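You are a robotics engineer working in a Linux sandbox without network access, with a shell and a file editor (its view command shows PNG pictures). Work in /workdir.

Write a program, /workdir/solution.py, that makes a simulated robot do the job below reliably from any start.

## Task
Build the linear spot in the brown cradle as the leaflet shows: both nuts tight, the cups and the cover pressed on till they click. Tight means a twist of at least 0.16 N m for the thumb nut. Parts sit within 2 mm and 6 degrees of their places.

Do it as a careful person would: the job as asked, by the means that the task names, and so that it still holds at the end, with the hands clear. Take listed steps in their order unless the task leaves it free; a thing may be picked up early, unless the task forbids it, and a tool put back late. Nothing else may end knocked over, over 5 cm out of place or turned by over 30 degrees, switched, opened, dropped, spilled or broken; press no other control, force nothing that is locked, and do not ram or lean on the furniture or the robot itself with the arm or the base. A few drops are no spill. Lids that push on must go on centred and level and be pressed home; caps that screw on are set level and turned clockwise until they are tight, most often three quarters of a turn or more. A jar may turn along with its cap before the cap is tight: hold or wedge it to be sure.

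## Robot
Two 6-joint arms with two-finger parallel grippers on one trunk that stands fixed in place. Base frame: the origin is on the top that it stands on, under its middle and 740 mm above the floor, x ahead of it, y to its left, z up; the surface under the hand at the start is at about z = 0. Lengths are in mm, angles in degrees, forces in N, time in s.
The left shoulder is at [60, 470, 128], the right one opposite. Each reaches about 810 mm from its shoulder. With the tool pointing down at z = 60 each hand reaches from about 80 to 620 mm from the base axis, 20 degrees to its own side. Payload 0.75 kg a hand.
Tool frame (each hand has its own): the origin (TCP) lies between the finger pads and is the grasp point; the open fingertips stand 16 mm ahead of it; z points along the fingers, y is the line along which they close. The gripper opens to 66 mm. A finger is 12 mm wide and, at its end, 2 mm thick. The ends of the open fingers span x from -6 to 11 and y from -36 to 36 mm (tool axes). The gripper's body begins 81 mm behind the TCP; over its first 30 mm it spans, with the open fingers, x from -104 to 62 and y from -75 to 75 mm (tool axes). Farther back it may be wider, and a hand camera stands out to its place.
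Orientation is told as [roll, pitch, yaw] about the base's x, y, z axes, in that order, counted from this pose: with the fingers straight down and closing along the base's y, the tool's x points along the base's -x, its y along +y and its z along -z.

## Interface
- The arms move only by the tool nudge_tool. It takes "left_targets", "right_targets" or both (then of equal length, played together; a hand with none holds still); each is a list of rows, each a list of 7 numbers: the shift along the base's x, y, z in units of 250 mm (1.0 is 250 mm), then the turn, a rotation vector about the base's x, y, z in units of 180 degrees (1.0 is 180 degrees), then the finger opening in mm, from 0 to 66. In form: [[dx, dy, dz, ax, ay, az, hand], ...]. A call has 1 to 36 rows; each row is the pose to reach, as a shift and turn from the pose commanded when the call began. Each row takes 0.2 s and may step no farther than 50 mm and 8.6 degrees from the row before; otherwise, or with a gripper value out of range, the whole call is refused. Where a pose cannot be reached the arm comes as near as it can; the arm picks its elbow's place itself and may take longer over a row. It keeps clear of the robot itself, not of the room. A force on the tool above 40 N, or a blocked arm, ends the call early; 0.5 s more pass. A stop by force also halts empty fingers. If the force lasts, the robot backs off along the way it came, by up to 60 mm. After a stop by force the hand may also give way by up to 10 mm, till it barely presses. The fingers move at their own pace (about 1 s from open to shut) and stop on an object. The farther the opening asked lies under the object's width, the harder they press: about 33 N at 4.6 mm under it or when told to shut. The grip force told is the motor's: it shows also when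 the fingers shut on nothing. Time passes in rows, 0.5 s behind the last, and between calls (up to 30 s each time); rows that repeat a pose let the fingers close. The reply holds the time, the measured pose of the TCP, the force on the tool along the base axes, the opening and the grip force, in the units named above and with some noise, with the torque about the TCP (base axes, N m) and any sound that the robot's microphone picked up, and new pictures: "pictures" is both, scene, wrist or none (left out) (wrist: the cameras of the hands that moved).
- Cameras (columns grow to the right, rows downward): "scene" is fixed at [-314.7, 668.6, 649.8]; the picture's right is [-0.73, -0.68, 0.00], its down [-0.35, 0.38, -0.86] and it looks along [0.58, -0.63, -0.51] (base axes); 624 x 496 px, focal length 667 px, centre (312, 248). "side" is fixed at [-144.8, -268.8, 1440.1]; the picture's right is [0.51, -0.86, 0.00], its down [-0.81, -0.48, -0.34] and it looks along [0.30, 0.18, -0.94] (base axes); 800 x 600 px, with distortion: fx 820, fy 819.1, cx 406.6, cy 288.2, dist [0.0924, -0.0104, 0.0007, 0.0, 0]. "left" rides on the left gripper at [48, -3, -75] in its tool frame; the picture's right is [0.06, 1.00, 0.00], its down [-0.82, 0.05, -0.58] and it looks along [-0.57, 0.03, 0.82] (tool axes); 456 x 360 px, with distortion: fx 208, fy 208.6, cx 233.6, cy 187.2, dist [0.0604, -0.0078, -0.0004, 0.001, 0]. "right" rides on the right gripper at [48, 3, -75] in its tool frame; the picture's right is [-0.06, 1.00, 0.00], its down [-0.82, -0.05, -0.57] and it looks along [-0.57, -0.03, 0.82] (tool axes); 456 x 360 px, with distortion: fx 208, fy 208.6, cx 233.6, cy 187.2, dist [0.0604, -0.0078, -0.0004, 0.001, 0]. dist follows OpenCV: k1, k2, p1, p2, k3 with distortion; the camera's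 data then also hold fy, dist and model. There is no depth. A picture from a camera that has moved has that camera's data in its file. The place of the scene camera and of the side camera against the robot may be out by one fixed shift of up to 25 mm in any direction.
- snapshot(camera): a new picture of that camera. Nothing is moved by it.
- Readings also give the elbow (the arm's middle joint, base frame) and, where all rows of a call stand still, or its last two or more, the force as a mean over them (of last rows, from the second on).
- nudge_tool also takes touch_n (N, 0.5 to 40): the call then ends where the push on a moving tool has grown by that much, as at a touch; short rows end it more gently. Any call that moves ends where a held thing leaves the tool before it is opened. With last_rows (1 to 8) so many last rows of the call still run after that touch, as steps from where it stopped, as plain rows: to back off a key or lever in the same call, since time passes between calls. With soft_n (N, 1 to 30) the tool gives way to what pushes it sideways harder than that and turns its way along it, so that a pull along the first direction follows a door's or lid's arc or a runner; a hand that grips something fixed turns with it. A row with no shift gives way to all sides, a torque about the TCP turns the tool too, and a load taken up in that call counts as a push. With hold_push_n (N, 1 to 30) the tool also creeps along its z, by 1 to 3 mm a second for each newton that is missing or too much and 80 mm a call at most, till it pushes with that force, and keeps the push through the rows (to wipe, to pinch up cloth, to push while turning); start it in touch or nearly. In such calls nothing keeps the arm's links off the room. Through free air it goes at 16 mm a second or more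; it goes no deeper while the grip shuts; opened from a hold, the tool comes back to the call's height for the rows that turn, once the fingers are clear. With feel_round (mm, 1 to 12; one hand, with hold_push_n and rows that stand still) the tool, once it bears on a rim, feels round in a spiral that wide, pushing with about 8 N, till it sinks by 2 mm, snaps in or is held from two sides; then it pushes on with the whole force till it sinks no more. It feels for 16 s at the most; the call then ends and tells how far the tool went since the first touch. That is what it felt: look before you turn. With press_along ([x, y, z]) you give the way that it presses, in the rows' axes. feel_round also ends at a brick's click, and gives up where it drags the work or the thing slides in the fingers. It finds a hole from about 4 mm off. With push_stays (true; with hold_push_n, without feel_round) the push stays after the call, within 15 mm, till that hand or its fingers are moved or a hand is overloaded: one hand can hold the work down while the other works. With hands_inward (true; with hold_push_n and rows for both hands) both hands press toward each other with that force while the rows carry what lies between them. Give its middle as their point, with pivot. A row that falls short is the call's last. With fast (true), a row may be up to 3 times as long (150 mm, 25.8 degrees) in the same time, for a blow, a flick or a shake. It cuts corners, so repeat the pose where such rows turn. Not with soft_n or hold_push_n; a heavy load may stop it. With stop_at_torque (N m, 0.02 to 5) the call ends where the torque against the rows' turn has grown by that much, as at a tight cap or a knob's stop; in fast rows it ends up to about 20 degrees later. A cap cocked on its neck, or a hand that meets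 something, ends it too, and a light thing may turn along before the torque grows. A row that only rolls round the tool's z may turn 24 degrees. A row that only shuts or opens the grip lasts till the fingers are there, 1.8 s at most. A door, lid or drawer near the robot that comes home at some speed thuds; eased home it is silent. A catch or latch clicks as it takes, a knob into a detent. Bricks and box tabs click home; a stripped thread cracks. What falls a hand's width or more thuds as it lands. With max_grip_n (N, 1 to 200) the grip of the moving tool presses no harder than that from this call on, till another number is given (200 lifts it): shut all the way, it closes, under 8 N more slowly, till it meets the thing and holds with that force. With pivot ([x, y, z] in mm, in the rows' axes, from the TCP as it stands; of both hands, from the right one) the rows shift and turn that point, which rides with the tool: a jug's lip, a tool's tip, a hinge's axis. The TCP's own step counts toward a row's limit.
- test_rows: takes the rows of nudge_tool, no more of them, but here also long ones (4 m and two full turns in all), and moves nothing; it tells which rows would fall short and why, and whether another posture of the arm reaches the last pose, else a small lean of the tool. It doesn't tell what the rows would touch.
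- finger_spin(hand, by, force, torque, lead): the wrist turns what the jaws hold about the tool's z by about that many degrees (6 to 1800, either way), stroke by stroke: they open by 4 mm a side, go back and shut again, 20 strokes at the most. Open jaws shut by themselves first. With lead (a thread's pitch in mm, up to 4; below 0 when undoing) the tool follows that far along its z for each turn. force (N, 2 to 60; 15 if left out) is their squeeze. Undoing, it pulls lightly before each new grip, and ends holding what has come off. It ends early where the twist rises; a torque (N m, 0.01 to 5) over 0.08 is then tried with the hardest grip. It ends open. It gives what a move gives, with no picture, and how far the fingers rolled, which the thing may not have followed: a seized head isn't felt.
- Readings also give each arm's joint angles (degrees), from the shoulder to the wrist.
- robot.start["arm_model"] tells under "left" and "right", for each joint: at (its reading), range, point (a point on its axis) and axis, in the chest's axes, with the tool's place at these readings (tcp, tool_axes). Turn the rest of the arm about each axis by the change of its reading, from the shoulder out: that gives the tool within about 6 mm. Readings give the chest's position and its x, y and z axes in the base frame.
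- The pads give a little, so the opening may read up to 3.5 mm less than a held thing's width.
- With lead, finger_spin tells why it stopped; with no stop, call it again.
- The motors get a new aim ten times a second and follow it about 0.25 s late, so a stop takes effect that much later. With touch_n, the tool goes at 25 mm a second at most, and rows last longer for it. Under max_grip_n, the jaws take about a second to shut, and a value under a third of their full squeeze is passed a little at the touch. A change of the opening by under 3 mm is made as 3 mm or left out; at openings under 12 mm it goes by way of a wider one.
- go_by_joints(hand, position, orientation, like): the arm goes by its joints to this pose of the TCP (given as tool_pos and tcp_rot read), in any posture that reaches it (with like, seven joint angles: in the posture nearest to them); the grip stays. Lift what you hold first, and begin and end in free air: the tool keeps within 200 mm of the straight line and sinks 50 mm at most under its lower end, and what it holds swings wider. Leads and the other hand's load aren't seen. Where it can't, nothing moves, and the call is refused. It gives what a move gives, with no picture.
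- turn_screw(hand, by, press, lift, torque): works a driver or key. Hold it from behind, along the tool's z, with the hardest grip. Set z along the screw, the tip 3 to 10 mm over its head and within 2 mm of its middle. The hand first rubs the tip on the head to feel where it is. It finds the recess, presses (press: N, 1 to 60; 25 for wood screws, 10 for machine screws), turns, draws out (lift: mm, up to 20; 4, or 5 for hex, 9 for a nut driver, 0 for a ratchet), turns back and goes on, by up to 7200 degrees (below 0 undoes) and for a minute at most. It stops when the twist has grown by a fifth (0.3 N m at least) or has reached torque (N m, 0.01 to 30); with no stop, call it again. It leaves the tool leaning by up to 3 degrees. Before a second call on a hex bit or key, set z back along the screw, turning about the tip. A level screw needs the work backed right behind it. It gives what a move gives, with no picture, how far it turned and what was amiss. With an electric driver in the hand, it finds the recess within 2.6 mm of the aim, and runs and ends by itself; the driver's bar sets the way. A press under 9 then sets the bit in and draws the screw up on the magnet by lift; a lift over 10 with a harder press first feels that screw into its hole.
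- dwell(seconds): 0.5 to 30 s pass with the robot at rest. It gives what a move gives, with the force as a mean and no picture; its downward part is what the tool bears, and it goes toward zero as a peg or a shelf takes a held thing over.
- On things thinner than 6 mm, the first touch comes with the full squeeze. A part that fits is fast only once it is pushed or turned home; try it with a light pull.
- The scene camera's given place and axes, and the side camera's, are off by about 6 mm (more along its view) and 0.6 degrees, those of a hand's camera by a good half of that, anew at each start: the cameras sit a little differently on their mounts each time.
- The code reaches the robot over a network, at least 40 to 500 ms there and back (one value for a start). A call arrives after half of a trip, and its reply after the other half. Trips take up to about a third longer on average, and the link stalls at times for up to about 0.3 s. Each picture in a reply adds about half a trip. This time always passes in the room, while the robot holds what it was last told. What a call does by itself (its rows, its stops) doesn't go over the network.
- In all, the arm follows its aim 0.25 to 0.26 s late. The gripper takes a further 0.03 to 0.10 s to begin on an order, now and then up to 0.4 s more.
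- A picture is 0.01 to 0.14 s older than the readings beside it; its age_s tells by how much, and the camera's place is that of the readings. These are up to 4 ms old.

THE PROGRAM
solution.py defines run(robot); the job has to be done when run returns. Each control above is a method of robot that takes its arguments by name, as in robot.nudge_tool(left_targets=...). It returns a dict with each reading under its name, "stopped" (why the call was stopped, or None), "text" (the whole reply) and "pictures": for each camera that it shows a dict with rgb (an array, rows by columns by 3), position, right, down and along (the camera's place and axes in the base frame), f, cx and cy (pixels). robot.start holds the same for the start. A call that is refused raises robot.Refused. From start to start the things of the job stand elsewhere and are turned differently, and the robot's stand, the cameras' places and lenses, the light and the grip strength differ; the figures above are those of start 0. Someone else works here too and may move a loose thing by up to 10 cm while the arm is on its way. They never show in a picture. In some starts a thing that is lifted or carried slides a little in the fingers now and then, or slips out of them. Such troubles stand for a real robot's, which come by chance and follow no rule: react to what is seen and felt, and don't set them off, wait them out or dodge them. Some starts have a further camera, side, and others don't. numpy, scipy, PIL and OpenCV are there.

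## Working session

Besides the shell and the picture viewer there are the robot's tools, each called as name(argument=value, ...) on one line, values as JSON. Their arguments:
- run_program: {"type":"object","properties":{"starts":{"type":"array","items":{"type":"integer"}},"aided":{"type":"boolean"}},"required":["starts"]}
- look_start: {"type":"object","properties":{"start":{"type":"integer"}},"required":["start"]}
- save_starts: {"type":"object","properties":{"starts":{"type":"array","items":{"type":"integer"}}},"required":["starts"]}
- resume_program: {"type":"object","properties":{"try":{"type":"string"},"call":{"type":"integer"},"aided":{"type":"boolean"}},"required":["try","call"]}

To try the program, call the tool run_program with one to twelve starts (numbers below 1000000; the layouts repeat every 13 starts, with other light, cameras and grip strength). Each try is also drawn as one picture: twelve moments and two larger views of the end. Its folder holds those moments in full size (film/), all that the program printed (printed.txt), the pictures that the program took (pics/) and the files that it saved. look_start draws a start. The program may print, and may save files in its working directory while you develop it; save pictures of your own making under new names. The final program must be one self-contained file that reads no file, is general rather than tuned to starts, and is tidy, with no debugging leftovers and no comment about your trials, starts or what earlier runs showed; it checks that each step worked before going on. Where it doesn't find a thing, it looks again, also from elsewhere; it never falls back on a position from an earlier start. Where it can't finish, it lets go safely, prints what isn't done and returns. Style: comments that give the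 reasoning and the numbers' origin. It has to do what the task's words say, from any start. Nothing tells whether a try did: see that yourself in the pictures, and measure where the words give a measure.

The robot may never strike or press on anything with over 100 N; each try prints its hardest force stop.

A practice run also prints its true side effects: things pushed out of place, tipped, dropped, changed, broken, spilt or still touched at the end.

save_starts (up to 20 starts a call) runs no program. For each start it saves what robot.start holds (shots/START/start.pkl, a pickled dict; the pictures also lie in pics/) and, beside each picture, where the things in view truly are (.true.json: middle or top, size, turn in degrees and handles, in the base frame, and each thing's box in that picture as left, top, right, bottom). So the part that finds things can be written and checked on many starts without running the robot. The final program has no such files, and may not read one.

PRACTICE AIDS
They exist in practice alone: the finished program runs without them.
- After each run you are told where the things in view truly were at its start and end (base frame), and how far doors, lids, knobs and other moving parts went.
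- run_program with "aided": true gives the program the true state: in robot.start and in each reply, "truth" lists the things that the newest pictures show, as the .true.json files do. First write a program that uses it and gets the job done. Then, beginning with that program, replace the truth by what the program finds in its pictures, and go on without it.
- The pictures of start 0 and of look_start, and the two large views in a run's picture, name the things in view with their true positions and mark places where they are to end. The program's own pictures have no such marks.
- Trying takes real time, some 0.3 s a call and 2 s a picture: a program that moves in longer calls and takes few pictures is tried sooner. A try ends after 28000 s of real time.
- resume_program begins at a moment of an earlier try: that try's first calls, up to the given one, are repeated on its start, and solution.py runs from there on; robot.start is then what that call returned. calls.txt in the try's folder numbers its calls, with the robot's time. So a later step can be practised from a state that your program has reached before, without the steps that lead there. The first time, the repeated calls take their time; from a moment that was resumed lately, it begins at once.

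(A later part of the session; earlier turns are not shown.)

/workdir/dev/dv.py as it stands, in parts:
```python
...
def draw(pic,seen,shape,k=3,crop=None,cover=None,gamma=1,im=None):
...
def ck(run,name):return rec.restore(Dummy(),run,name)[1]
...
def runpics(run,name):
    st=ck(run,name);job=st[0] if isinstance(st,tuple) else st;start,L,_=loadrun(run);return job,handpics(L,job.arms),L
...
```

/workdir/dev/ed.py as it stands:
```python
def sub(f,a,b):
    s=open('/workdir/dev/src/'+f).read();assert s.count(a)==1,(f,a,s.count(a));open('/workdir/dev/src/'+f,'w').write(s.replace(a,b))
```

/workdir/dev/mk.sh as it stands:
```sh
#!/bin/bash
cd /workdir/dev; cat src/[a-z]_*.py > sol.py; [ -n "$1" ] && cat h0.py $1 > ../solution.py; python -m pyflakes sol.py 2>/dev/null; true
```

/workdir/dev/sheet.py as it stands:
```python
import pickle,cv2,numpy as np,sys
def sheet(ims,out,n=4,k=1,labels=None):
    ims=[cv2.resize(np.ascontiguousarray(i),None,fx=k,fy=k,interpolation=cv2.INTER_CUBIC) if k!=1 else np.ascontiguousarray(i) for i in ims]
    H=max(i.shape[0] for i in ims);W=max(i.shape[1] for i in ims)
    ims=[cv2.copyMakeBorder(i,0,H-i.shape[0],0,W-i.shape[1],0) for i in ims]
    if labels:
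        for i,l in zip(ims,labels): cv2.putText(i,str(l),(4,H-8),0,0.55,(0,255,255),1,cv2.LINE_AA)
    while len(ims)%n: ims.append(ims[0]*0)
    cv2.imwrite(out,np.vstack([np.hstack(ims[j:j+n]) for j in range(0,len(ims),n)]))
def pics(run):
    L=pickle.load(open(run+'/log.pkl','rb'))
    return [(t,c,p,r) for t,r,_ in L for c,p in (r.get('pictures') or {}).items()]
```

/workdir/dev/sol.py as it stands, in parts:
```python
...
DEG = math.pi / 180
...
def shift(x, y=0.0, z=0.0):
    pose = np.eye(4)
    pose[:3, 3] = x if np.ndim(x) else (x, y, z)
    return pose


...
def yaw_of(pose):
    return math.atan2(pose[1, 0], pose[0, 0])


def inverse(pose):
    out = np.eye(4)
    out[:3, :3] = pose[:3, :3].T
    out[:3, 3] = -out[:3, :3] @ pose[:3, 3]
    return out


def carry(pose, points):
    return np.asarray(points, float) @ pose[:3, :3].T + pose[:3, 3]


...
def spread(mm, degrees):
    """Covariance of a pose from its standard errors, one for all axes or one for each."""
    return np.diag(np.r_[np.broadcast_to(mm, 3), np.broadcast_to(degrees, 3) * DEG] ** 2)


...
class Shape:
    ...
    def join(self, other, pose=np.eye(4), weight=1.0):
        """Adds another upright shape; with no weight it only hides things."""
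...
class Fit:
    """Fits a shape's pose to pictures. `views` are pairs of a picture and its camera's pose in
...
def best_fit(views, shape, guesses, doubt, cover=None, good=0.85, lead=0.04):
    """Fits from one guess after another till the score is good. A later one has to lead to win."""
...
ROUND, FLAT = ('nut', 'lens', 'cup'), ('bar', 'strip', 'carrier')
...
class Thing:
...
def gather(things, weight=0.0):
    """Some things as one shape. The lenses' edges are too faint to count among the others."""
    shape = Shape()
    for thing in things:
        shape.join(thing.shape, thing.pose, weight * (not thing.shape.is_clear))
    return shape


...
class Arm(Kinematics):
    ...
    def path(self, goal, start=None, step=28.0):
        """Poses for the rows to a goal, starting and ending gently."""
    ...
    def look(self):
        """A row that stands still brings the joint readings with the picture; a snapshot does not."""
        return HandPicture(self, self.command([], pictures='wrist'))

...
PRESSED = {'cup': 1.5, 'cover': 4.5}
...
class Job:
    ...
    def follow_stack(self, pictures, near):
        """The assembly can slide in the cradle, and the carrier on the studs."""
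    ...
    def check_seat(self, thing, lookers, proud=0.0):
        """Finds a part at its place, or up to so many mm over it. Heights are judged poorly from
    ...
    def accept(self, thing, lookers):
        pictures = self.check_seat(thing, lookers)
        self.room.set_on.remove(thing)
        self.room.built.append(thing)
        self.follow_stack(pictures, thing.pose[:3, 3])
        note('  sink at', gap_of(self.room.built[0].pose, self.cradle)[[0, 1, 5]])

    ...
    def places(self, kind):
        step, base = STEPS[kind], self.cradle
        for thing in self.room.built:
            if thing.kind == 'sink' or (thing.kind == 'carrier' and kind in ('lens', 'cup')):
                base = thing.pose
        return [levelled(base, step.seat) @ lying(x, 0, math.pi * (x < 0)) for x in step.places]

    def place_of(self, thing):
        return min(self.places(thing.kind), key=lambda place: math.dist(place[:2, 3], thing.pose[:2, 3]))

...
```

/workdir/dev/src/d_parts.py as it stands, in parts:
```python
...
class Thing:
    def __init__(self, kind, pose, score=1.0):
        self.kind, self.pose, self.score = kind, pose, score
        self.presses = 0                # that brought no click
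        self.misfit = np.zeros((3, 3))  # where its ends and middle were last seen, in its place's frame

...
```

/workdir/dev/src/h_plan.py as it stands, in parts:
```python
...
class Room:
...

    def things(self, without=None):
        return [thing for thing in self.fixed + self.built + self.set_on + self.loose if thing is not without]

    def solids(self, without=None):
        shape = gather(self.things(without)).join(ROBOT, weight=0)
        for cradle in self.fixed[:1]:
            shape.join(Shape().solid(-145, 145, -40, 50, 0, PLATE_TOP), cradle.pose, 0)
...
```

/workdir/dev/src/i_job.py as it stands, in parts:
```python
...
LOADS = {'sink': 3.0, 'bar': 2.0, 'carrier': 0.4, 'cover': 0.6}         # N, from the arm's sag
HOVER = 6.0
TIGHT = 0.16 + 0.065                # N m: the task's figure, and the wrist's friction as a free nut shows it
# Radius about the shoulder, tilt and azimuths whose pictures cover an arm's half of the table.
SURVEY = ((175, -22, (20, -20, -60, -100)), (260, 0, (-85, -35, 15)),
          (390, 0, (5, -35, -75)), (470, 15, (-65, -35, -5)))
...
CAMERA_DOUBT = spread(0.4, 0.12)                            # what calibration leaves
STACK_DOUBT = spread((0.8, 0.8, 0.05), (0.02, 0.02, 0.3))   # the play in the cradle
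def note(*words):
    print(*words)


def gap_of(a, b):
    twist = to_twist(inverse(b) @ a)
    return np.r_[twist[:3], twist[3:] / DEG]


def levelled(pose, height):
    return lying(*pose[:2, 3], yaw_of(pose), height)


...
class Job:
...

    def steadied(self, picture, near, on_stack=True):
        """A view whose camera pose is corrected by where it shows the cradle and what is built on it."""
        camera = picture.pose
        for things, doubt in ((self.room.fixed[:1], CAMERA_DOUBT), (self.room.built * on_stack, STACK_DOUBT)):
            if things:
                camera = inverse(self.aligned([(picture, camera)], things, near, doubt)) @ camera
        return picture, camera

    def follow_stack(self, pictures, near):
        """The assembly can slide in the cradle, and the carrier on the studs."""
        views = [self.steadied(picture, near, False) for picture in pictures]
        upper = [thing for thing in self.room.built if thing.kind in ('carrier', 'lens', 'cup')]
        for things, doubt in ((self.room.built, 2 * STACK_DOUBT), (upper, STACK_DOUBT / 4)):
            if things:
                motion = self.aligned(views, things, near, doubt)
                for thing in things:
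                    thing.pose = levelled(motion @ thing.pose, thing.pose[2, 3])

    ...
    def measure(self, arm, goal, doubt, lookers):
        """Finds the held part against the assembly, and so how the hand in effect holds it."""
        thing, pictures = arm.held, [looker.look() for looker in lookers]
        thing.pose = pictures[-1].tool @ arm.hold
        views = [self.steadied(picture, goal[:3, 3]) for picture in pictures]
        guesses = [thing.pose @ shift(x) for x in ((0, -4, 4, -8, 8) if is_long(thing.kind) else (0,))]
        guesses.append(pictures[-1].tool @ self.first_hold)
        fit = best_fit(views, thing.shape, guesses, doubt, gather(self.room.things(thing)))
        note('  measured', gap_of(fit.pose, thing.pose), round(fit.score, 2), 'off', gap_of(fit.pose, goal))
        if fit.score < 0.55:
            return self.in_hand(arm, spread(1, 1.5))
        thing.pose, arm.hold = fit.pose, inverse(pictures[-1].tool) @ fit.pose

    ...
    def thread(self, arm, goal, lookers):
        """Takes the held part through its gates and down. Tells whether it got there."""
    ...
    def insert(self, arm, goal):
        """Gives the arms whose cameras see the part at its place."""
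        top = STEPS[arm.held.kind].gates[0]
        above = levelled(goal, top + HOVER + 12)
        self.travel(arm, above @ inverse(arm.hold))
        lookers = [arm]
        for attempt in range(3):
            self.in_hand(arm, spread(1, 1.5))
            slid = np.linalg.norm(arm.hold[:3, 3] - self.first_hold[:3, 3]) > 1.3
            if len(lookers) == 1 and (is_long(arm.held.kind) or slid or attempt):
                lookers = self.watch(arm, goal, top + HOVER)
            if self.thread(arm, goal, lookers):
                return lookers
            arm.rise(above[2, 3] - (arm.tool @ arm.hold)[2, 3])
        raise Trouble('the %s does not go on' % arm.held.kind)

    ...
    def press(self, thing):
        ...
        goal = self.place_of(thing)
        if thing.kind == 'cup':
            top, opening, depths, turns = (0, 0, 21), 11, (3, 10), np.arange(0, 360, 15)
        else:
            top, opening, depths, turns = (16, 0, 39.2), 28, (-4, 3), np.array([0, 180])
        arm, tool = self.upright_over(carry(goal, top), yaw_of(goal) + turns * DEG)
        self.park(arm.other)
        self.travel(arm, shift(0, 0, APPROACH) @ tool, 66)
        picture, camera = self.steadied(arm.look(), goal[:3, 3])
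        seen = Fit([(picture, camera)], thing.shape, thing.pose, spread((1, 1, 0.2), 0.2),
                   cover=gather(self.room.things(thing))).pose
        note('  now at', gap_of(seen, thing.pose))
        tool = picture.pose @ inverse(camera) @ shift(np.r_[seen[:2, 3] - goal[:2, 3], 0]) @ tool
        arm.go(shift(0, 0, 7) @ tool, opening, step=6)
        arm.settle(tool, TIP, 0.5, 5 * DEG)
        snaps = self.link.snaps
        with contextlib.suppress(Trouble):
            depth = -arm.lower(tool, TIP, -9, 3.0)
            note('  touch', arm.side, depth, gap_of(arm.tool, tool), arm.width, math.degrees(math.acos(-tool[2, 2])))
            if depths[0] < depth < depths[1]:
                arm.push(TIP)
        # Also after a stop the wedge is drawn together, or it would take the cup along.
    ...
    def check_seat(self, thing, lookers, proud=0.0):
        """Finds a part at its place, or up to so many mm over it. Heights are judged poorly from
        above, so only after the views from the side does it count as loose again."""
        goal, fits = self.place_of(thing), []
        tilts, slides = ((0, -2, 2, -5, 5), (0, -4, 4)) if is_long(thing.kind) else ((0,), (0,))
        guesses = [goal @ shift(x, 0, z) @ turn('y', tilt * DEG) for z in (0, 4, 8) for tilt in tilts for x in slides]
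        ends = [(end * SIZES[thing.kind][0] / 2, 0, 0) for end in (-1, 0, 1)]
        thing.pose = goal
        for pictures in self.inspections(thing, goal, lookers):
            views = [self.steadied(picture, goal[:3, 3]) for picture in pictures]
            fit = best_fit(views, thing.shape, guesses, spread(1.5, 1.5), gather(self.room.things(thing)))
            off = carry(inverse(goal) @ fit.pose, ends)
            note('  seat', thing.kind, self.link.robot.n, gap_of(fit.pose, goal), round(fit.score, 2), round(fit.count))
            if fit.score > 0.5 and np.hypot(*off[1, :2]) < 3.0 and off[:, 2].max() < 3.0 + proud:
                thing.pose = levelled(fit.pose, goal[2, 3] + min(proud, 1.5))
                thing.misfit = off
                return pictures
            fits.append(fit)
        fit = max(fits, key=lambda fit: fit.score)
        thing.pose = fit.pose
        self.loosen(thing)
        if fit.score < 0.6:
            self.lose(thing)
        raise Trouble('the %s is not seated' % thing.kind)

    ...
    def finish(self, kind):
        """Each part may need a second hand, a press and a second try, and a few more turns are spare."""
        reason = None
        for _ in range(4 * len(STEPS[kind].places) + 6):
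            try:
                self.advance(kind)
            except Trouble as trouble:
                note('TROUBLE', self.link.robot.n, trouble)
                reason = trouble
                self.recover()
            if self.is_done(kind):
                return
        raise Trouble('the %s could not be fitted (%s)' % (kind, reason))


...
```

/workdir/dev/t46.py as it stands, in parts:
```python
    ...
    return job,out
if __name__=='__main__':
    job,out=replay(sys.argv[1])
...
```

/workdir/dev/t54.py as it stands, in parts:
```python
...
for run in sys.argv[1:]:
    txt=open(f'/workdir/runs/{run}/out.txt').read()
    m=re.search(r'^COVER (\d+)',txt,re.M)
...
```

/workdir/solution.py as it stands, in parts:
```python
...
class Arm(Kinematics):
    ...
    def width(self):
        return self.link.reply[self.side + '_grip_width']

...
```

```bash
cd /workdir/dev; cp -r src old/src_ctx14a; cat > /tmp/e.py <<'E'
from ed import sub
sub('h_plan.py','''    def things(self, without=None):
        return [thing for thing in self.fixed + self.built + self.set_on + self.loose if thing is not without]
''','''    def things(self, without=None):
        return [thing for thing in self.fixed + self.built + self.set_on + self.loose if thing is not without]

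    def stack(self, without=None):
        return [thing for thing in self.built + self.set_on if thing is not without]
''')
sub('i_job.py','''    def steadied(self, picture, near, on_stack=True):
        """A view whose camera pose is corrected by where it shows the cradle and what is built on it."""
        camera = picture.pose
        for things, doubt in ((self.room.fixed[:1], CAMERA_DOUBT), (self.room.built * on_stack, STACK_DOUBT)):
''','''    def steadied(self, picture, near, stack):
        """A view whose camera pose is corrected by where it shows the cradle and these parts on it."""
        camera = picture.pose
        for things, doubt in ((self.room.fixed[:1], CAMERA_DOUBT), (stack, STACK_DOUBT)):
''')
sub('i_job.py','''        views = [self.steadied(picture, near, False) for picture in pictures]
        upper = [thing for thing in self.room.built if thing.kind in ('carrier', 'lens', 'cup')]
        for things, doubt in ((self.room.built, 2 * STACK_DOUBT), (upper, STACK_DOUBT / 4)):
''','''        views = [self.steadied(picture, near, []) for picture in pictures]
        upper = [thing for thing in self.room.stack() if thing.kind in ('carrier', 'lens', 'cup')]
        for things, doubt in ((self.room.stack(), 2 * STACK_DOUBT), (upper, STACK_DOUBT / 4)):
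''')
sub('i_job.py','''        views = [self.steadied(picture, goal[:3, 3]) for picture in pictures]
        guesses = [thing.pose @''','''        views = [self.steadied(picture, goal[:3, 3], self.room.stack()) for picture in pictures]
        guesses = [thing.pose @''')
sub('i_job.py','''        picture, camera = self.steadied(arm.look(), goal[:3, 3])
        seen = Fit([(picture, camera)], thing.shape, thing.pose, spread((1, 1, 0.2), 0.2),
                   cover=gather(self.room.things(thing))).pose
        note('  now at', gap_of(seen, thing.pose))
        tool = picture.pose @ inverse(camera) @ shift(np.r_[seen[:2, 3] - goal[:2, 3], 0]) @ tool
''','''        picture, camera = self.steadied(arm.look(), goal[:3, 3], self.room.stack())
        tool = picture.pose @ inverse(camera) @ tool
''')
sub('i_job.py','''            views = [self.steadied(picture, goal[:3, 3]) for picture in pictures]
            fit = best_fit(views, thing.shape, guesses, spread(1.5, 1.5)''','''            views = [self.steadied(picture, goal[:3, 3], self.room.stack(thing)) for picture in pictures]
            fit = best_fit(views, thing.shape, guesses, spread(1.5, 1.5)''')
sub('i_job.py','''                thing.pose = levelled(fit.pose, goal[2, 3] + min(proud, 1.5))
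''','''                # A round part is centred by its seat, and more exactly than a picture tells.
                thing.pose = levelled(goal if thing.kind in ROUND else fit.pose, goal[2, 3] + min(proud, 1.5))
''')
E
PYTHONPATH=.:$PYTHONPATH python /tmp/e.py; grep -n "steadied" src/*.py; cat rec.py | head -60; ls ../runs/063_start78 | head -80 | tr '\n' ' '; nproc
```

```text
src/i_job.py:226:    def steadied(self, picture, near, stack):
src/i_job.py:236:        views = [self.steadied(picture, near, []) for picture in pictures]
src/i_job.py:317:        views = [self.steadied(picture, goal[:3, 3], self.room.stack()) for picture in pictures]
src/i_job.py:483:        picture, camera = self.steadied(arm.look(), goal[:3, 3], self.room.stack())
src/i_job.py:531:            views = [self.steadied(picture, goal[:3, 3], self.room.stack(thing)) for picture in pictures]
import pickle, time as _time, glob, numpy as np, traceback, io
np.set_printoptions(suppress=True, precision=2, linewidth=170, legacy="1.25")
class Rec:
    """Wraps the robot: logs every call, saves checkpoints."""
    def __init__(s, robot, base=0):
        s._r = robot; s.start = robot.start; s.Refused = robot.Refused; s.log = []; s.tag = ''; s.base = base; s.first = dict(robot.start)
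    def __getattr__(s, name):
        if name.startswith('_'): raise AttributeError(name)
        f = getattr(s._r, name)
        def call(**kw):
            t = _time.time()
            try: rep = f(**kw)
            except s.Refused as e:
                print('REFUSED', s.n, name, e); raise
            s.log.append((s.tag, name, kw, dict(rep), _time.time() - t))
            if rep.get('stopped'): print('STOP', s.n, s.tag, rep['stopped'])
            odd = {k: v for k, v in rep.items() if k not in s.first and k not in ('stopped', 'pictures', 'text', 'truth') and 'allow a turn' not in k and 'mean force' not in k}
            if odd: print('  #', s.n, odd)
            return rep
        return call
    @property
    def n(s): return s.base + len(s.log)
    def save(s): pickle.dump((s.first, s.log, s.base), open('log.pkl', 'wb'))
    def keep(s, name, state):
        class P(pickle.Pickler):
            def persistent_id(self, o): return 'robot' if o is s else None
        with open(f'ck_{name}.pkl', 'wb') as f: P(f).dump((s.n, s.first, state))
        print('CHECKPOINT', name, s.n)
def restore(robot, run, name):
    R = Rec(robot)
    class U(pickle.Unpickler):
        def persistent_load(self, p): return R
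    R.base, R.first, state = U(open(sorted(glob.glob(f'/workdir/runs/{run}*'))[0] + f'/ck_{name}.pkl', 'rb')).load()
    if hasattr(state,"room") and not hasattr(state.room,"failed"): state.room.failed=[]
    if hasattr(state,"room") and not hasattr(state.room,"set_on"): state.room.set_on=[]
    for a in getattr(state,"arms",[]): a.__dict__.setdefault("drag",0.0)
    return R, state
__pycache__ calls.txt ck_1001.pkl ck_1021.pkl ck_1109.pkl ck_1195.pkl ck_1277.pkl ck_1364.pkl ck_1451.pkl ck_148.pkl ck_1530.pkl ck_1615.pkl ck_204.pkl ck_252.pkl ck_297.pkl ck_421.pkl ck_449.pkl ck_559.pkl ck_591.pkl ck_625.pkl ck_656.pkl ck_695.pkl ck_730.pkl ck_761.pkl ck_793.pkl ck_829.pkl ck_861.pkl ck_898.pkl ck_921.pkl ck_950.pkl ck_974.pkl ck_98.pkl film film.png log.pkl out.txt pics printed.txt sol.py solution.py 2
```

```bash
cd /workdir/dev; cat > t61.py <<'E'
# offline replay of check_seat/follow_stack on the recorded pictures
from dv import *
import sol,re,io,contextlib
class Rb: n=0
def replay(run,verbose=False):
    d=sorted(glob.glob(f'/workdir/runs/{run}*'))[0];txt=open(d+'/out.txt').read().split('\n')
    cks=sorted(int(f.split('ck_')[1][:-4]) for f in glob.glob(d+'/ck_*.pkl') if 'end' not in f)
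    first=[int(l.split()[1]) for l in txt if l.startswith('NUT')][0]
    job,V,L=runpics(run,str(max(c for c in cks if c<=first)));job.link.robot=Rb
    job.room.loose=[]
    seats=[(l.split()[1],int(l.split()[2])) for l in txt if l.startswith('  seat ')]
    by={p.call:p for p in V};out=[];ys=[];offs={}
    states={c:ck(run,str(c)) for c in cks if c>=first}
    if os.path.exists(d+'/ck_end.pkl'):states[10**5]=ck(run,'end')
    cs=sorted(states)
    for a,b in zip(cs,cs[1:]):
        A,B=states[a].room,states[b].room
        own=[s for s in seats if a<s[1]<=b]
        if not own:continue
        kind,n=own[-1]
        if len(B.built)>len(A.built):old,mode=B.built[-1],'accept'
        elif len(B.set_on)>len(A.set_on):old,mode=B.set_on[-1],'set'
        else:continue
        pics=[by[n]]+([by[n-1]] if n-1 in by and by[n-1].arm is not by[n].arm else [])
        same=[t for t in job.room.set_on if t.kind==kind and math.dist(t.pose[:2,3],old.pose[:2,3])<12]
        thing=same[0] if same else Thing(kind,old.pose)
        if not same:job.room.set_on.append(thing)
        job.inspections=lambda *a:iter([pics])
        buf=io.StringIO()
        with contextlib.redirect_stdout(buf):
            try:
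                if mode=='accept':job.accept(thing,[])
                else:job.follow_stack(job.check_seat(thing,[],PRESSED[kind]),thing.pose[:3,3])
            except Trouble as e:
                print('TROUBLE',e);out.append('T%s%d'%(kind,n));job.room.loose=[];thing.pose=job.place_of(thing)
                (job.room.built if mode=='accept' else job.room.set_on).append(thing)
        if verbose:print(n,mode,kind,'\n'+buf.getvalue(),end='')
        g=gap_of(job.room.built[0].pose,job.cradle);ys.append(g[[0,1,5]])
        sc=[float(l.split()[-2]) for l in buf.getvalue().split('\n') if "aligned ['sink" in l]
        offs.setdefault(kind+mode[0],[]).append((thing.misfit[1,:2],sc[-1]))
    ys=np.array(ys)
    print(run,'y',' '.join('%.1f'%y for y in ys[:,1]),out)
    print('    yaw',' '.join('%.1f'%y for y in ys[:,2]))
    print('    ',' '.join('%s %.2f/%.2f'%(k,np.sqrt(np.mean([o[0]@o[0] for o in v])),np.mean([o[1] for o in v])) for k,v in offs.items()),'clips',[np.round(o[0],1).tolist() for o in offs.get('clipa',[])],flush=True)
    return job,V
if __name__=='__main__':
    for s in sys.argv[1:]:
        if s!='v':replay('063_start'+s,'v' in sys.argv)
E
time python t61.py 78 81 83 87
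```

```text
063_start78 y -1.2 -1.6 -1.3 -1.2 -1.0 -0.9 -0.9 -0.9 -0.8 -0.9 -0.9 -1.1 -0.5 -0.4 -0.2 -0.0 -0.0 []
    yaw -0.2 -0.4 -0.2 -0.3 -0.2 -0.3 -0.4 -0.1 0.0 -0.1 0.1 0.4 0.0 -0.1 0.1 -0.2 -0.1
     nuta 1.08/0.83 lensa 0.71/0.81 cups 0.56/0.89 cupa 0.68/0.82 clips []
063_start81 y -0.3 -0.5 -0.3 -0.2 -0.2 -0.3 -0.2 -1.1 -1.0 -0.6 -0.8 -0.2 -0.2 0.0 -0.0 -0.1 -0.1 -1.4 -0.9 -1.2 -1.0 []
    yaw -0.1 -0.2 -0.2 -0.2 -0.2 -0.1 -0.1 -0.5 -0.1 0.0 0.1 0.4 0.6 0.4 0.2 0.2 0.2 0.1 0.1 0.3 0.3
     nuta 0.56/0.94 lensa 0.72/0.89 cups 0.72/0.80 cupa 0.48/0.87 clipa 0.94/0.83 covers 0.32/0.87 covera 0.57/0.98 clips [[-0.7, -0.8], [0.1, 0.8]]
063_start83 y -1.2 -1.1 -0.9 -0.8 -0.7 -0.9 -0.7 -0.6 -0.7 -0.6 -0.5 -0.4 -0.5 -0.5 -0.2 -0.2 -0.1 -0.8 -1.3 -1.3 -1.2 []
    yaw 0.1 0.1 -0.6 -0.5 -0.4 -0.3 0.0 -0.1 0.0 -0.0 0.0 -0.2 0.0 0.0 0.1 0.2 0.1 0.1 0.1 0.1 0.1
     nuta 1.39/0.89 lensa 0.60/0.85 cups 0.44/0.90 cupa 0.29/0.84 clipa 0.69/0.86 covers 0.69/0.99 covera 0.81/0.94 clips [[-0.3, -0.2], [-0.4, 0.8]]
063_start87 y -0.7 -0.9 -0.8 -0.9 -0.7 -0.7 -0.4 -0.2 -0.5 -0.2 -0.0 -0.1 -0.1 -0.0 0.1 0.4 0.4 -0.5 -0.6 -0.7 -0.6 []
    yaw -0.1 0.0 -0.1 -0.2 -0.2 -0.1 0.0 0.1 0.0 0.2 0.2 0.1 0.0 0.1 0.0 0.1 0.2 0.1 -0.0 -0.1 -0.1
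     nuta 1.03/0.89 lensa 0.84/0.86 cups 0.82/0.84 cupa 0.50/0.86 clipa 0.89/0.85 covers 0.37/0.98 covera 0.26/0.96 clips [[-1.0, 0.4], [-0.7, -0.2]]
real	0m19.416s
user	0m17.952s
sys	0m1.086s
```

```bash
cd /workdir/dev; (python t61.py 79 80 82 84 > /tmp/a1.txt &  sleep 1; python t61.py 85 86 88 89 > /tmp/a2.txt; wait); cat /tmp/a1.txt /tmp/a2.txt; cat > t62.py <<'E'
from t61 import *
job,V=replay('063_start'+sys.argv[1]);calls=list(map(int,sys.argv[2:]));ims=[]
print([(t.kind,*np.round(carry(inverse(job.cradle),t.pose[:3,3])[:2],1),round((yaw_of(inverse(job.cradle)@t.pose)/DEG+90)%180-90,2)) for t in job.room.stack()])
st=[t for t in job.room.stack() if t.kind not in('clip','cover')]
for p in V:
    if p.call in calls:
        _,cam=job.steadied(p,job.places('clip')[0][:3,3],st)
        im=draw(p,inverse(cam),gather(st,1.0),2,gamma=.7)[::-1,::-1].copy();cv2.putText(im,'%d %s'%(p.call,p.arm.side),(3,14),0,.5,(0,255,255));ims.append(im)
while len(ims)%2:ims.append(ims[0]*0)
cv2.imwrite('v/a.png',np.vstack([np.hstack(ims[i:i+2]) for i in range(0,len(ims),2)]))
E
python t62.py 78 1003 1042
```

```text
063_start79 y 0.4 0.4 0.3 0.4 0.4 0.3 0.3 0.1 0.4 0.4 0.7 0.5 0.9 1.0 0.9 0.7 0.6 -0.1 0.0 -0.0 0.1 []
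    yaw -0.5 -0.2 -0.4 -0.2 -0.1 -0.2 -0.2 -0.2 -0.2 -0.2 0.0 -0.4 -0.0 0.2 0.0 0.2 0.1 0.2 0.3 0.3 0.3
     nuta 0.59/0.76 lensa 0.67/0.91 cups 0.51/0.87 cupa 0.62/0.82 clipa 0.74/0.85 covers 0.37/0.97 covera 0.36/0.91 clips [[-0.4, 0.6], [-0.7, 0.1]]
063_start80 y 0.0 -0.1 -0.3 -0.2 -0.3 0.1 0.1 0.1 -0.0 0.1 -0.2 -0.6 0.4 0.1 0.1 0.7 0.9 0.1 0.2 0.1 0.2 []
    yaw 0.1 -0.1 -0.1 -0.1 -0.1 -0.3 -0.2 -0.1 -0.1 -0.2 -0.4 0.1 -0.4 -0.3 -0.2 -0.2 -0.2 -0.1 0.0 -0.0 0.0
     nuta 0.43/0.83 lensa 0.64/0.78 cups 0.62/0.76 cupa 0.26/0.75 clipa 0.60/0.79 covers 1.01/0.94 covera 0.63/0.86 clips [[-0.8, 0.3], [0.0, -0.2]]
063_start82 y -0.3 -0.3 -0.2 -0.1 -0.3 -0.2 0.3 0.2 0.3 0.3 0.1 0.2 0.1 0.4 0.5 0.5 0.2 -0.5 -0.2 -0.3 -0.2 ['Tcup834']
    yaw -0.4 -0.4 -0.3 -0.3 -0.4 -0.3 -0.4 -0.4 -0.3 -0.3 -0.3 -0.4 -0.1 -0.2 -0.3 -0.3 -0.4 -0.5 -0.3 -0.3 -0.3
     nuta 0.38/0.93 lensa 0.77/0.88 cups 0.57/0.87 cupa 0.58/0.82 clipa 0.69/0.91 covers 0.21/0.96 covera 0.24/0.91 clips [[-0.3, 0.1], [-0.7, -0.6]]
063_start84 y 0.2 0.5 0.5 0.6 0.5 0.7 0.6 0.5 0.3 0.2 0.0 -0.3 0.4 0.4 0.7 0.7 0.8 0.4 0.3 0.5 0.6 []
    yaw -0.2 -0.1 -0.0 -0.0 -0.0 -0.0 -0.2 -0.2 -0.2 -0.2 -0.1 0.2 -0.2 -0.1 -0.0 -0.0 -0.1 -0.0 0.0 0.0 0.1
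     nuta 0.62/0.93 lensa 0.55/0.94 cups 0.45/0.90 cupa 0.26/0.87 clipa 0.34/0.92 covers 0.72/0.99 covera 0.59/0.92 clips [[-0.4, -0.1], [-0.1, 0.3]]
063_start85 y -0.2 -0.1 -0.1 0.0 -0.1 -0.2 -0.3 -0.3 -0.2 -0.2 0.0 0.2 0.2 0.1 0.2 0.4 0.3 0.2 -0.4 -0.5 -0.5 []
    yaw -0.3 -0.3 -0.4 -0.3 -0.3 -0.3 -0.3 -0.2 -0.1 -0.1 -0.2 -0.5 -0.2 -0.1 -0.3 -0.2 -0.3 -0.1 -0.1 -0.0 -0.1
     nuta 0.12/0.94 lensa 0.59/0.92 cups 0.58/0.86 cupa 0.48/0.80 clipa 0.36/0.84 covers 0.30/0.96 covera 0.11/0.89 clips [[0.2, -0.4], [-0.2, 0.1]]
063_start86 y 0.3 0.5 0.3 0.4 0.5 0.3 0.1 0.1 -0.1 -0.1 -0.1 -0.1 0.0 0.2 0.1 0.7 0.6 0.4 0.4 0.1 0.3 []
    yaw -0.4 0.1 -0.1 -0.1 -0.1 -0.1 -0.1 -0.1 -0.0 0.0 0.0 0.1 -0.1 -0.1 -0.3 -0.2 -0.0 -0.1 0.0 -0.1 -0.1
     nuta 0.62/0.93 lensa 0.67/0.88 cups 0.63/0.87 cupa 0.36/0.79 clipa 0.67/0.87 covers 0.44/0.97 covera 0.31/0.92 clips [[-0.5, 0.8], [-0.1, -0.1]]
063_start88 y -0.9 -0.8 -0.6 -0.4 -0.5 -0.5 -0.6 -0.4 0.1 -0.0 0.1 0.0 -0.0 -0.1 0.0 -0.1 -0.1 -0.2 -0.5 -0.6 -0.5 []
    yaw -0.2 -0.4 -0.5 -0.5 -0.3 -0.3 -0.2 -0.4 -0.5 -0.2 -0.3 -0.2 -0.2 -0.3 -0.2 -0.2 -0.1 -0.1 -0.5 -0.4 -0.4
     nuta 0.81/0.85 lensa 0.77/0.84 cups 0.45/0.87 cupa 0.47/0.86 clipa 0.51/0.85 covers 0.31/0.94 covera 0.65/0.92 clips [[0.2, -0.1], [-0.4, -0.6]]
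063_start89 y -0.0 -0.0 0.0 0.1 0.3 0.4 0.4 0.2 0.3 0.1 0.2 0.3 0.4 0.7 0.9 0.7 0.7 0.7 0.8 0.7 0.5 0.4 0.4 []
    yaw -0.3 -0.3 -0.2 -0.2 -0.4 -0.4 -0.4 -0.4 -0.4 -0.3 -0.4 -0.5 -0.3 -0.3 -0.1 -0.4 -0.4 -0.2 -0.3 -0.0 -0.0 -0.0 -0.0
     nuta 0.12/0.88 lensa 0.50/0.90 cups 0.82/0.84 cupa 0.46/0.78 clipa 0.73/0.84 covers 1.05/0.94 covera 0.66/0.90 clips [[0.2, 1.0], [-0.2, 0.1]]
063_start78 y -1.2 -1.6 -1.3 -1.2 -1.0 -0.9 -0.9 -0.9 -0.8 -0.9 -0.9 -1.1 -0.5 -0.4 -0.2 -0.0 -0.0 []
    yaw -0.2 -0.4 -0.2 -0.3 -0.2 -0.3 -0.4 -0.1 0.0 -0.1 0.1 0.4 0.0 -0.1 0.1 -0.2 -0.1
     nuta 1.08/0.83 lensa 0.71/0.81 cups 0.56/0.89 cupa 0.68/0.82 clips []
[('sink', 0.9, -0.0, -0.08), ('bar', 3.0, 1.1, 0.19), ('strip', 1.1, 0.4, -0.1), ('carrier', 0.3, -0.3, -0.05), ('nut', 98.8, -0.2, -0.08), ('nut', -97.2, 0.1, -0.08), ('lens', -63.7, -0.3, -0.05), ('lens', 64.3, -0.4, -0.05), ('lens', -31.7, -0.3, -0.05), ('lens', 32.3, -0.4, -0.05), ('lens', 0.3, -0.3, -0.05), ('cup', -31.7, -0.3, -0.05), ('cup', -63.7, -0.3, -0.05), ('cup', 0.3, -0.3, -0.05), ('cup', 32.3, -0.4, -0.05), ('cup', 64.3, -0.4, -0.05)]
    aligned ['cradle'] [ 0.06 -0.12 -0.02 -0.   -0.   -0.03] 0.97 64
    aligned ['sink'] [ 0.14 -0.74 -0.02 -0.01 -0.    0.08] 0.7 358
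    aligned ['cradle'] [ 0.05 -0.04 -0.1  -0.01 -0.   -0.05] 0.98 18
    aligned ['sink'] [ 0.22 -0.11 -0.   -0.    0.    0.09] 0.85 278
```

View /workdir/dev/v/a.png

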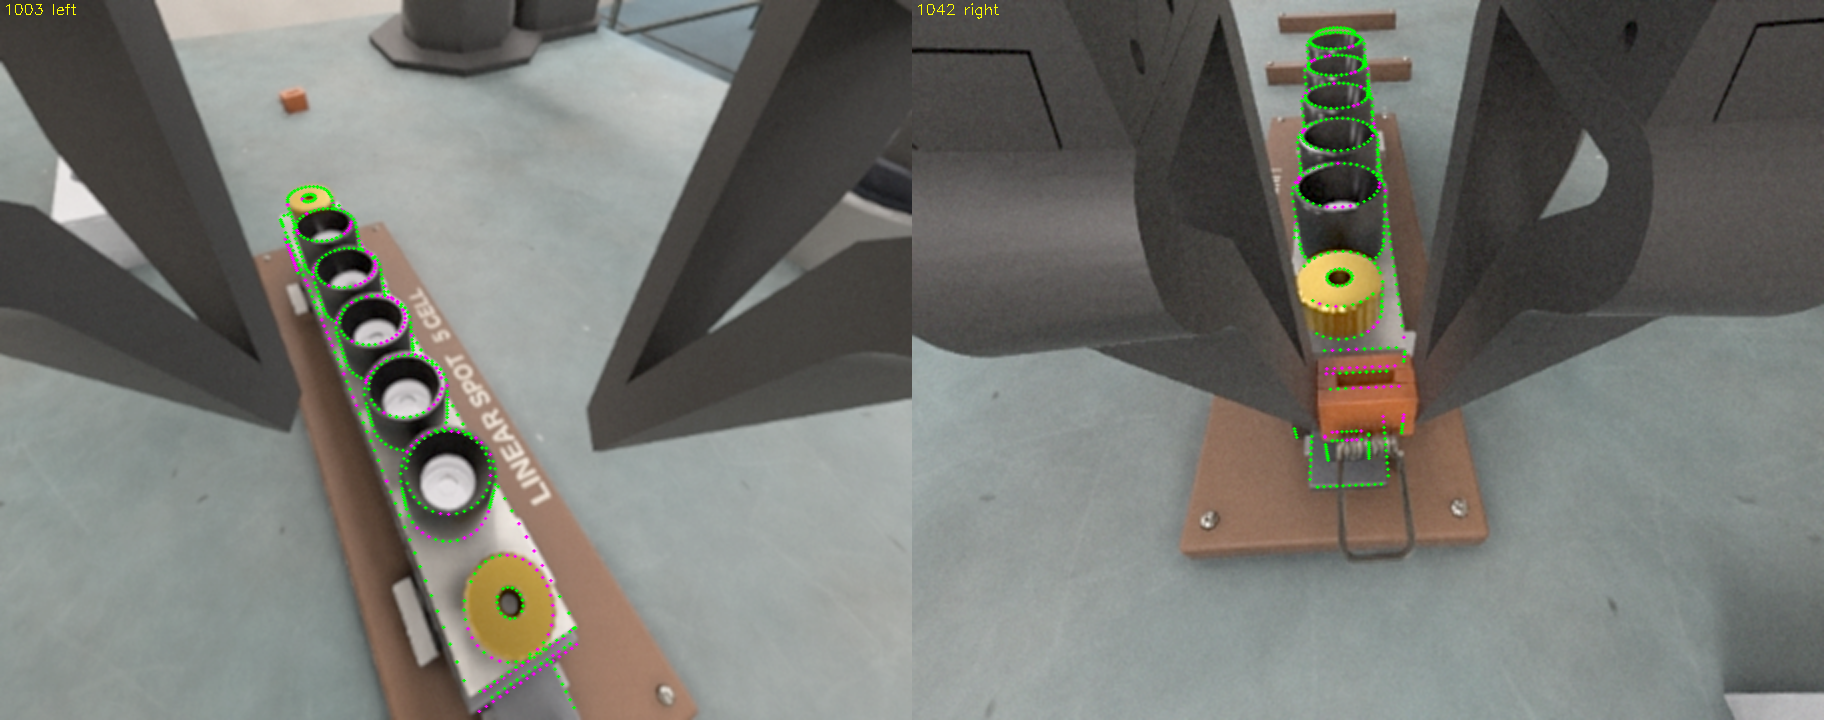

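```bash
cd /workdir/dev; python t61.py 82 v | grep -A7 "^834\|^80[0-9] set"; grep -B3 -A5 "seat cup 834" ../runs/063_start82/out.txt | cut -c1-140; cat build.py; cat head.txt
```

```text
834 set cup 
    aligned ['cradle'] [ 0.08  0.23 -0.11  0.03 -0.01  0.01] 1.0 57
    aligned ['sink'] [ 0.16 -0.2   0.    0.   -0.    0.08] 0.85 147
  seat cup 0 [-1.35  0.03  4.48  0.05  0.96  0.  ] 0.88 57
TROUBLE the cup is not seated
868 set cup 
    aligned ['cradle'] [ 0.14  0.24  0.01  0.03 -0.    0.01] 0.96 75
    aligned ['sink'] [ 0.12 -0.1   0.    0.   -0.   -0.02] 0.9 136
  lowered to 62.8 829 [-0.71 -0.15 -0.42  0.29  0.81 -0.09] [-4.3, -4.7, -0.9]
    aligned ['cradle'] [ 0.08  0.23 -0.11  0.03 -0.01  0.01] 1.0 57
    aligned ['sink'] [ 0.01  0.29  0.    0.   -0.    0.07] 0.89 100
  seat cup 834 [-1.2  -0.01  3.05  0.02  0.37  0.01] 0.88 57
    aligned ['cradle'] [ 0.08  0.23 -0.11  0.03 -0.01  0.01] 1.0 57
    aligned ['sink'] [ 0.01  0.28 -0.    0.   -0.    0.07] 0.88 98
    aligned ['carrier'] [-0.07 -0.04  0.   -0.    0.   -0.06] 0.9 27
   real 2248 cpu 66
CHECKPOINT 834 834
import glob,re,subprocess,sys
s=open('/workdir/dev/head.txt').read()+''.join(open(f).read() for f in sorted(glob.glob('/workdir/dev/src/[a-z]_*.py')))
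s=s.replace('def note(*words):\n    print(*words)\n\n\n','')
s=re.sub(r'def gap_of\(a, b\):\n(    .*\n)+\n\n','',s)
s=re.sub(r'^ *note\(.*\n','',s,flags=re.M)
assert 'note(' not in s and 'gap_of' not in s
out=sys.argv[1] if len(sys.argv)>1 else '/workdir/solution.py'
open(out,'w').write(s);compile(s,out,'exec')
print(len(s.splitlines()),'lines; longest',max(map(len,s.splitlines())));subprocess.run(['python','-m','pyflakes',out])
"""Builds the linear spot in the cradle, in the leaflet's order: heat sink, copper bar, LED strip,
lens carrier, two thumb nuts, five lenses, five cups, two clips, cover.

The parts fit within about a millimetre, while the arms are read several millimetres off and rest
some more off their commands. So the program
  1. surveys the table with the hands' cameras and calibrates both arms on the cradle,
  2. finds every part by fitting a model of its edges, anew before the grasp and in the fingers,
  3. commands the joints with their sag and friction allowed for, and lines each part up against
     the assembly as the cameras show both, and
  4. checks each step by sight, by the nut's torque or by the click, and else tries it again.

Lengths are in mm, forces in N, and angles in radians unless they are multiplied by DEG.
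"""
```

```bash
cd /workdir/dev; cat > /tmp/e.py <<'E'
from ed import sub
sub('d_parts.py','''        self.presses = 0                # that brought no click
''','''        self.misses = 0                 # times that it was held up on the way to its seat
        self.presses = 0                # that brought no click
''')
sub('i_job.py','''HOVER = 6.0
''','''HOVER = 6.0
# A part that misses twice is aimed a little differently, in case its place is misjudged: about half a taper's width.
AIMS = ((0, 0), (0, 0), (0, 1.2), (0, -1.2), (1.2, 0), (-1.2, 0))
''')
sub('i_job.py','''            if self.thread(arm, goal, lookers):
                return lookers
''','''            if self.thread(arm, goal @ shift(*AIMS[arm.held.misses % len(AIMS)], 0), lookers):
                return lookers
            arm.held.misses += 1
''')
sub('i_job.py','''                note('TROUBLE', self.link.robot.n, trouble)
                reason = trouble
''','''                note('TROUBLE', self.link.robot.n, trouble)
                print('Trying the %s again: %s.' % (kind, trouble))
                reason = trouble
''')
E
PYTHONPATH=.:$PYTHONPATH python /tmp/e.py; grep -n "^def shift" -A8 src/a_geom.py; ./mk.sh; python build.py; cp ../solution.py old/tidy_064.py; cp -r src old/src_ctx14b; diff old/tidy_063.py ../solution.py
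```

```text
28:def shift(x, y=0.0, z=0.0):
29-    pose = np.eye(4)
30-    pose[:3, 3] = x if np.ndim(x) else (x, y, z)
31-    return pose
32-
33-
34-def turn(axis, angle):
35-    i, j = {'x': (1, 2), 'y': (2, 0), 'z': (0, 1)}[axis]
36-    pose = np.eye(4)
2183 lines; longest 120
724a725
>         self.misses = 0                 # times that it was held up on the way to its seat
1330a1332,1334
>     def stack(self, without=None):
>         return [thing for thing in self.built + self.set_on if thing is not without]
> 
1511a1516,1517
> # A part that misses twice is aimed a little differently, in case its place is misjudged: about half a taper's width.
> AIMS = ((0, 0), (0, 0), (0, 1.2), (0, -1.2), (1.2, 0), (-1.2, 0))
1706,1707c1712,1713
<     def steadied(self, picture, near, on_stack=True):
<         """A view whose camera pose is corrected by where it shows the cradle and what is built on it."""
---
>     def steadied(self, picture, near, stack):
>         """A view whose camera pose is corrected by where it shows the cradle and these parts on it."""
1709c1715
<         for things, doubt in ((self.room.fixed[:1], CAMERA_DOUBT), (self.room.built * on_stack, STACK_DOUBT)):
---
>         for things, doubt in ((self.room.fixed[:1], CAMERA_DOUBT), (stack, STACK_DOUBT)):
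1716,1718c1722,1724
<         views = [self.steadied(picture, near, False) for picture in pictures]
<         upper = [thing for thing in self.room.built if thing.kind in ('carrier', 'lens', 'cup')]
<         for things, doubt in ((self.room.built, 2 * STACK_DOUBT), (upper, STACK_DOUBT / 4)):
---
>         views = [self.steadied(picture, near, []) for picture in pictures]
>         upper = [thing for thing in self.room.stack() if thing.kind in ('carrier', 'lens', 'cup')]
>         for things, doubt in ((self.room.stack(), 2 * STACK_DOUBT), (upper, STACK_DOUBT / 4)):
1794c1800
<         views = [self.steadied(picture, goal[:3, 3]) for picture in pictures]
---
>         views = [self.steadied(picture, goal[:3, 3], self.room.stack()) for picture in pictures]
1844c1850
<             if self.thread(arm, goal, lookers):
---
>             if self.thread(arm, goal @ shift(*AIMS[arm.held.misses % len(AIMS)], 0), lookers):
1845a1852
>             arm.held.misses += 1
1952,1955c1959,1960
<         picture, camera = self.steadied(arm.look(), goal[:3, 3])
<         seen = Fit([(picture, camera)], thing.shape, thing.pose, spread((1, 1, 0.2), 0.2),
<                    cover=gather(self.room.things(thing))).pose
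<         tool = picture.pose @ inverse(camera) @ shift(np.r_[seen[:2, 3] - goal[:2, 3], 0]) @ tool
---
>         picture, camera = self.steadied(arm.look(), goal[:3, 3], self.room.stack())
>         tool = picture.pose @ inverse(camera) @ tool
2001c2006
<             views = [self.steadied(picture, goal[:3, 3]) for picture in pictures]
---
>             views = [self.steadied(picture, goal[:3, 3], self.room.stack(thing)) for picture in pictures]
2005c2010,2011
<                 thing.pose = levelled(fit.pose, goal[2, 3] + min(proud, 1.5))
---
>                 # A round part is centred by its seat, and more exactly than a picture tells.
>                 thing.pose = levelled(goal if thing.kind in ROUND else fit.pose, goal[2, 3] + min(proud, 1.5))
2158a2165
>                 print('Trying the %s again: %s.' % (kind, trouble))
python3.13: No module named pyflakes
```

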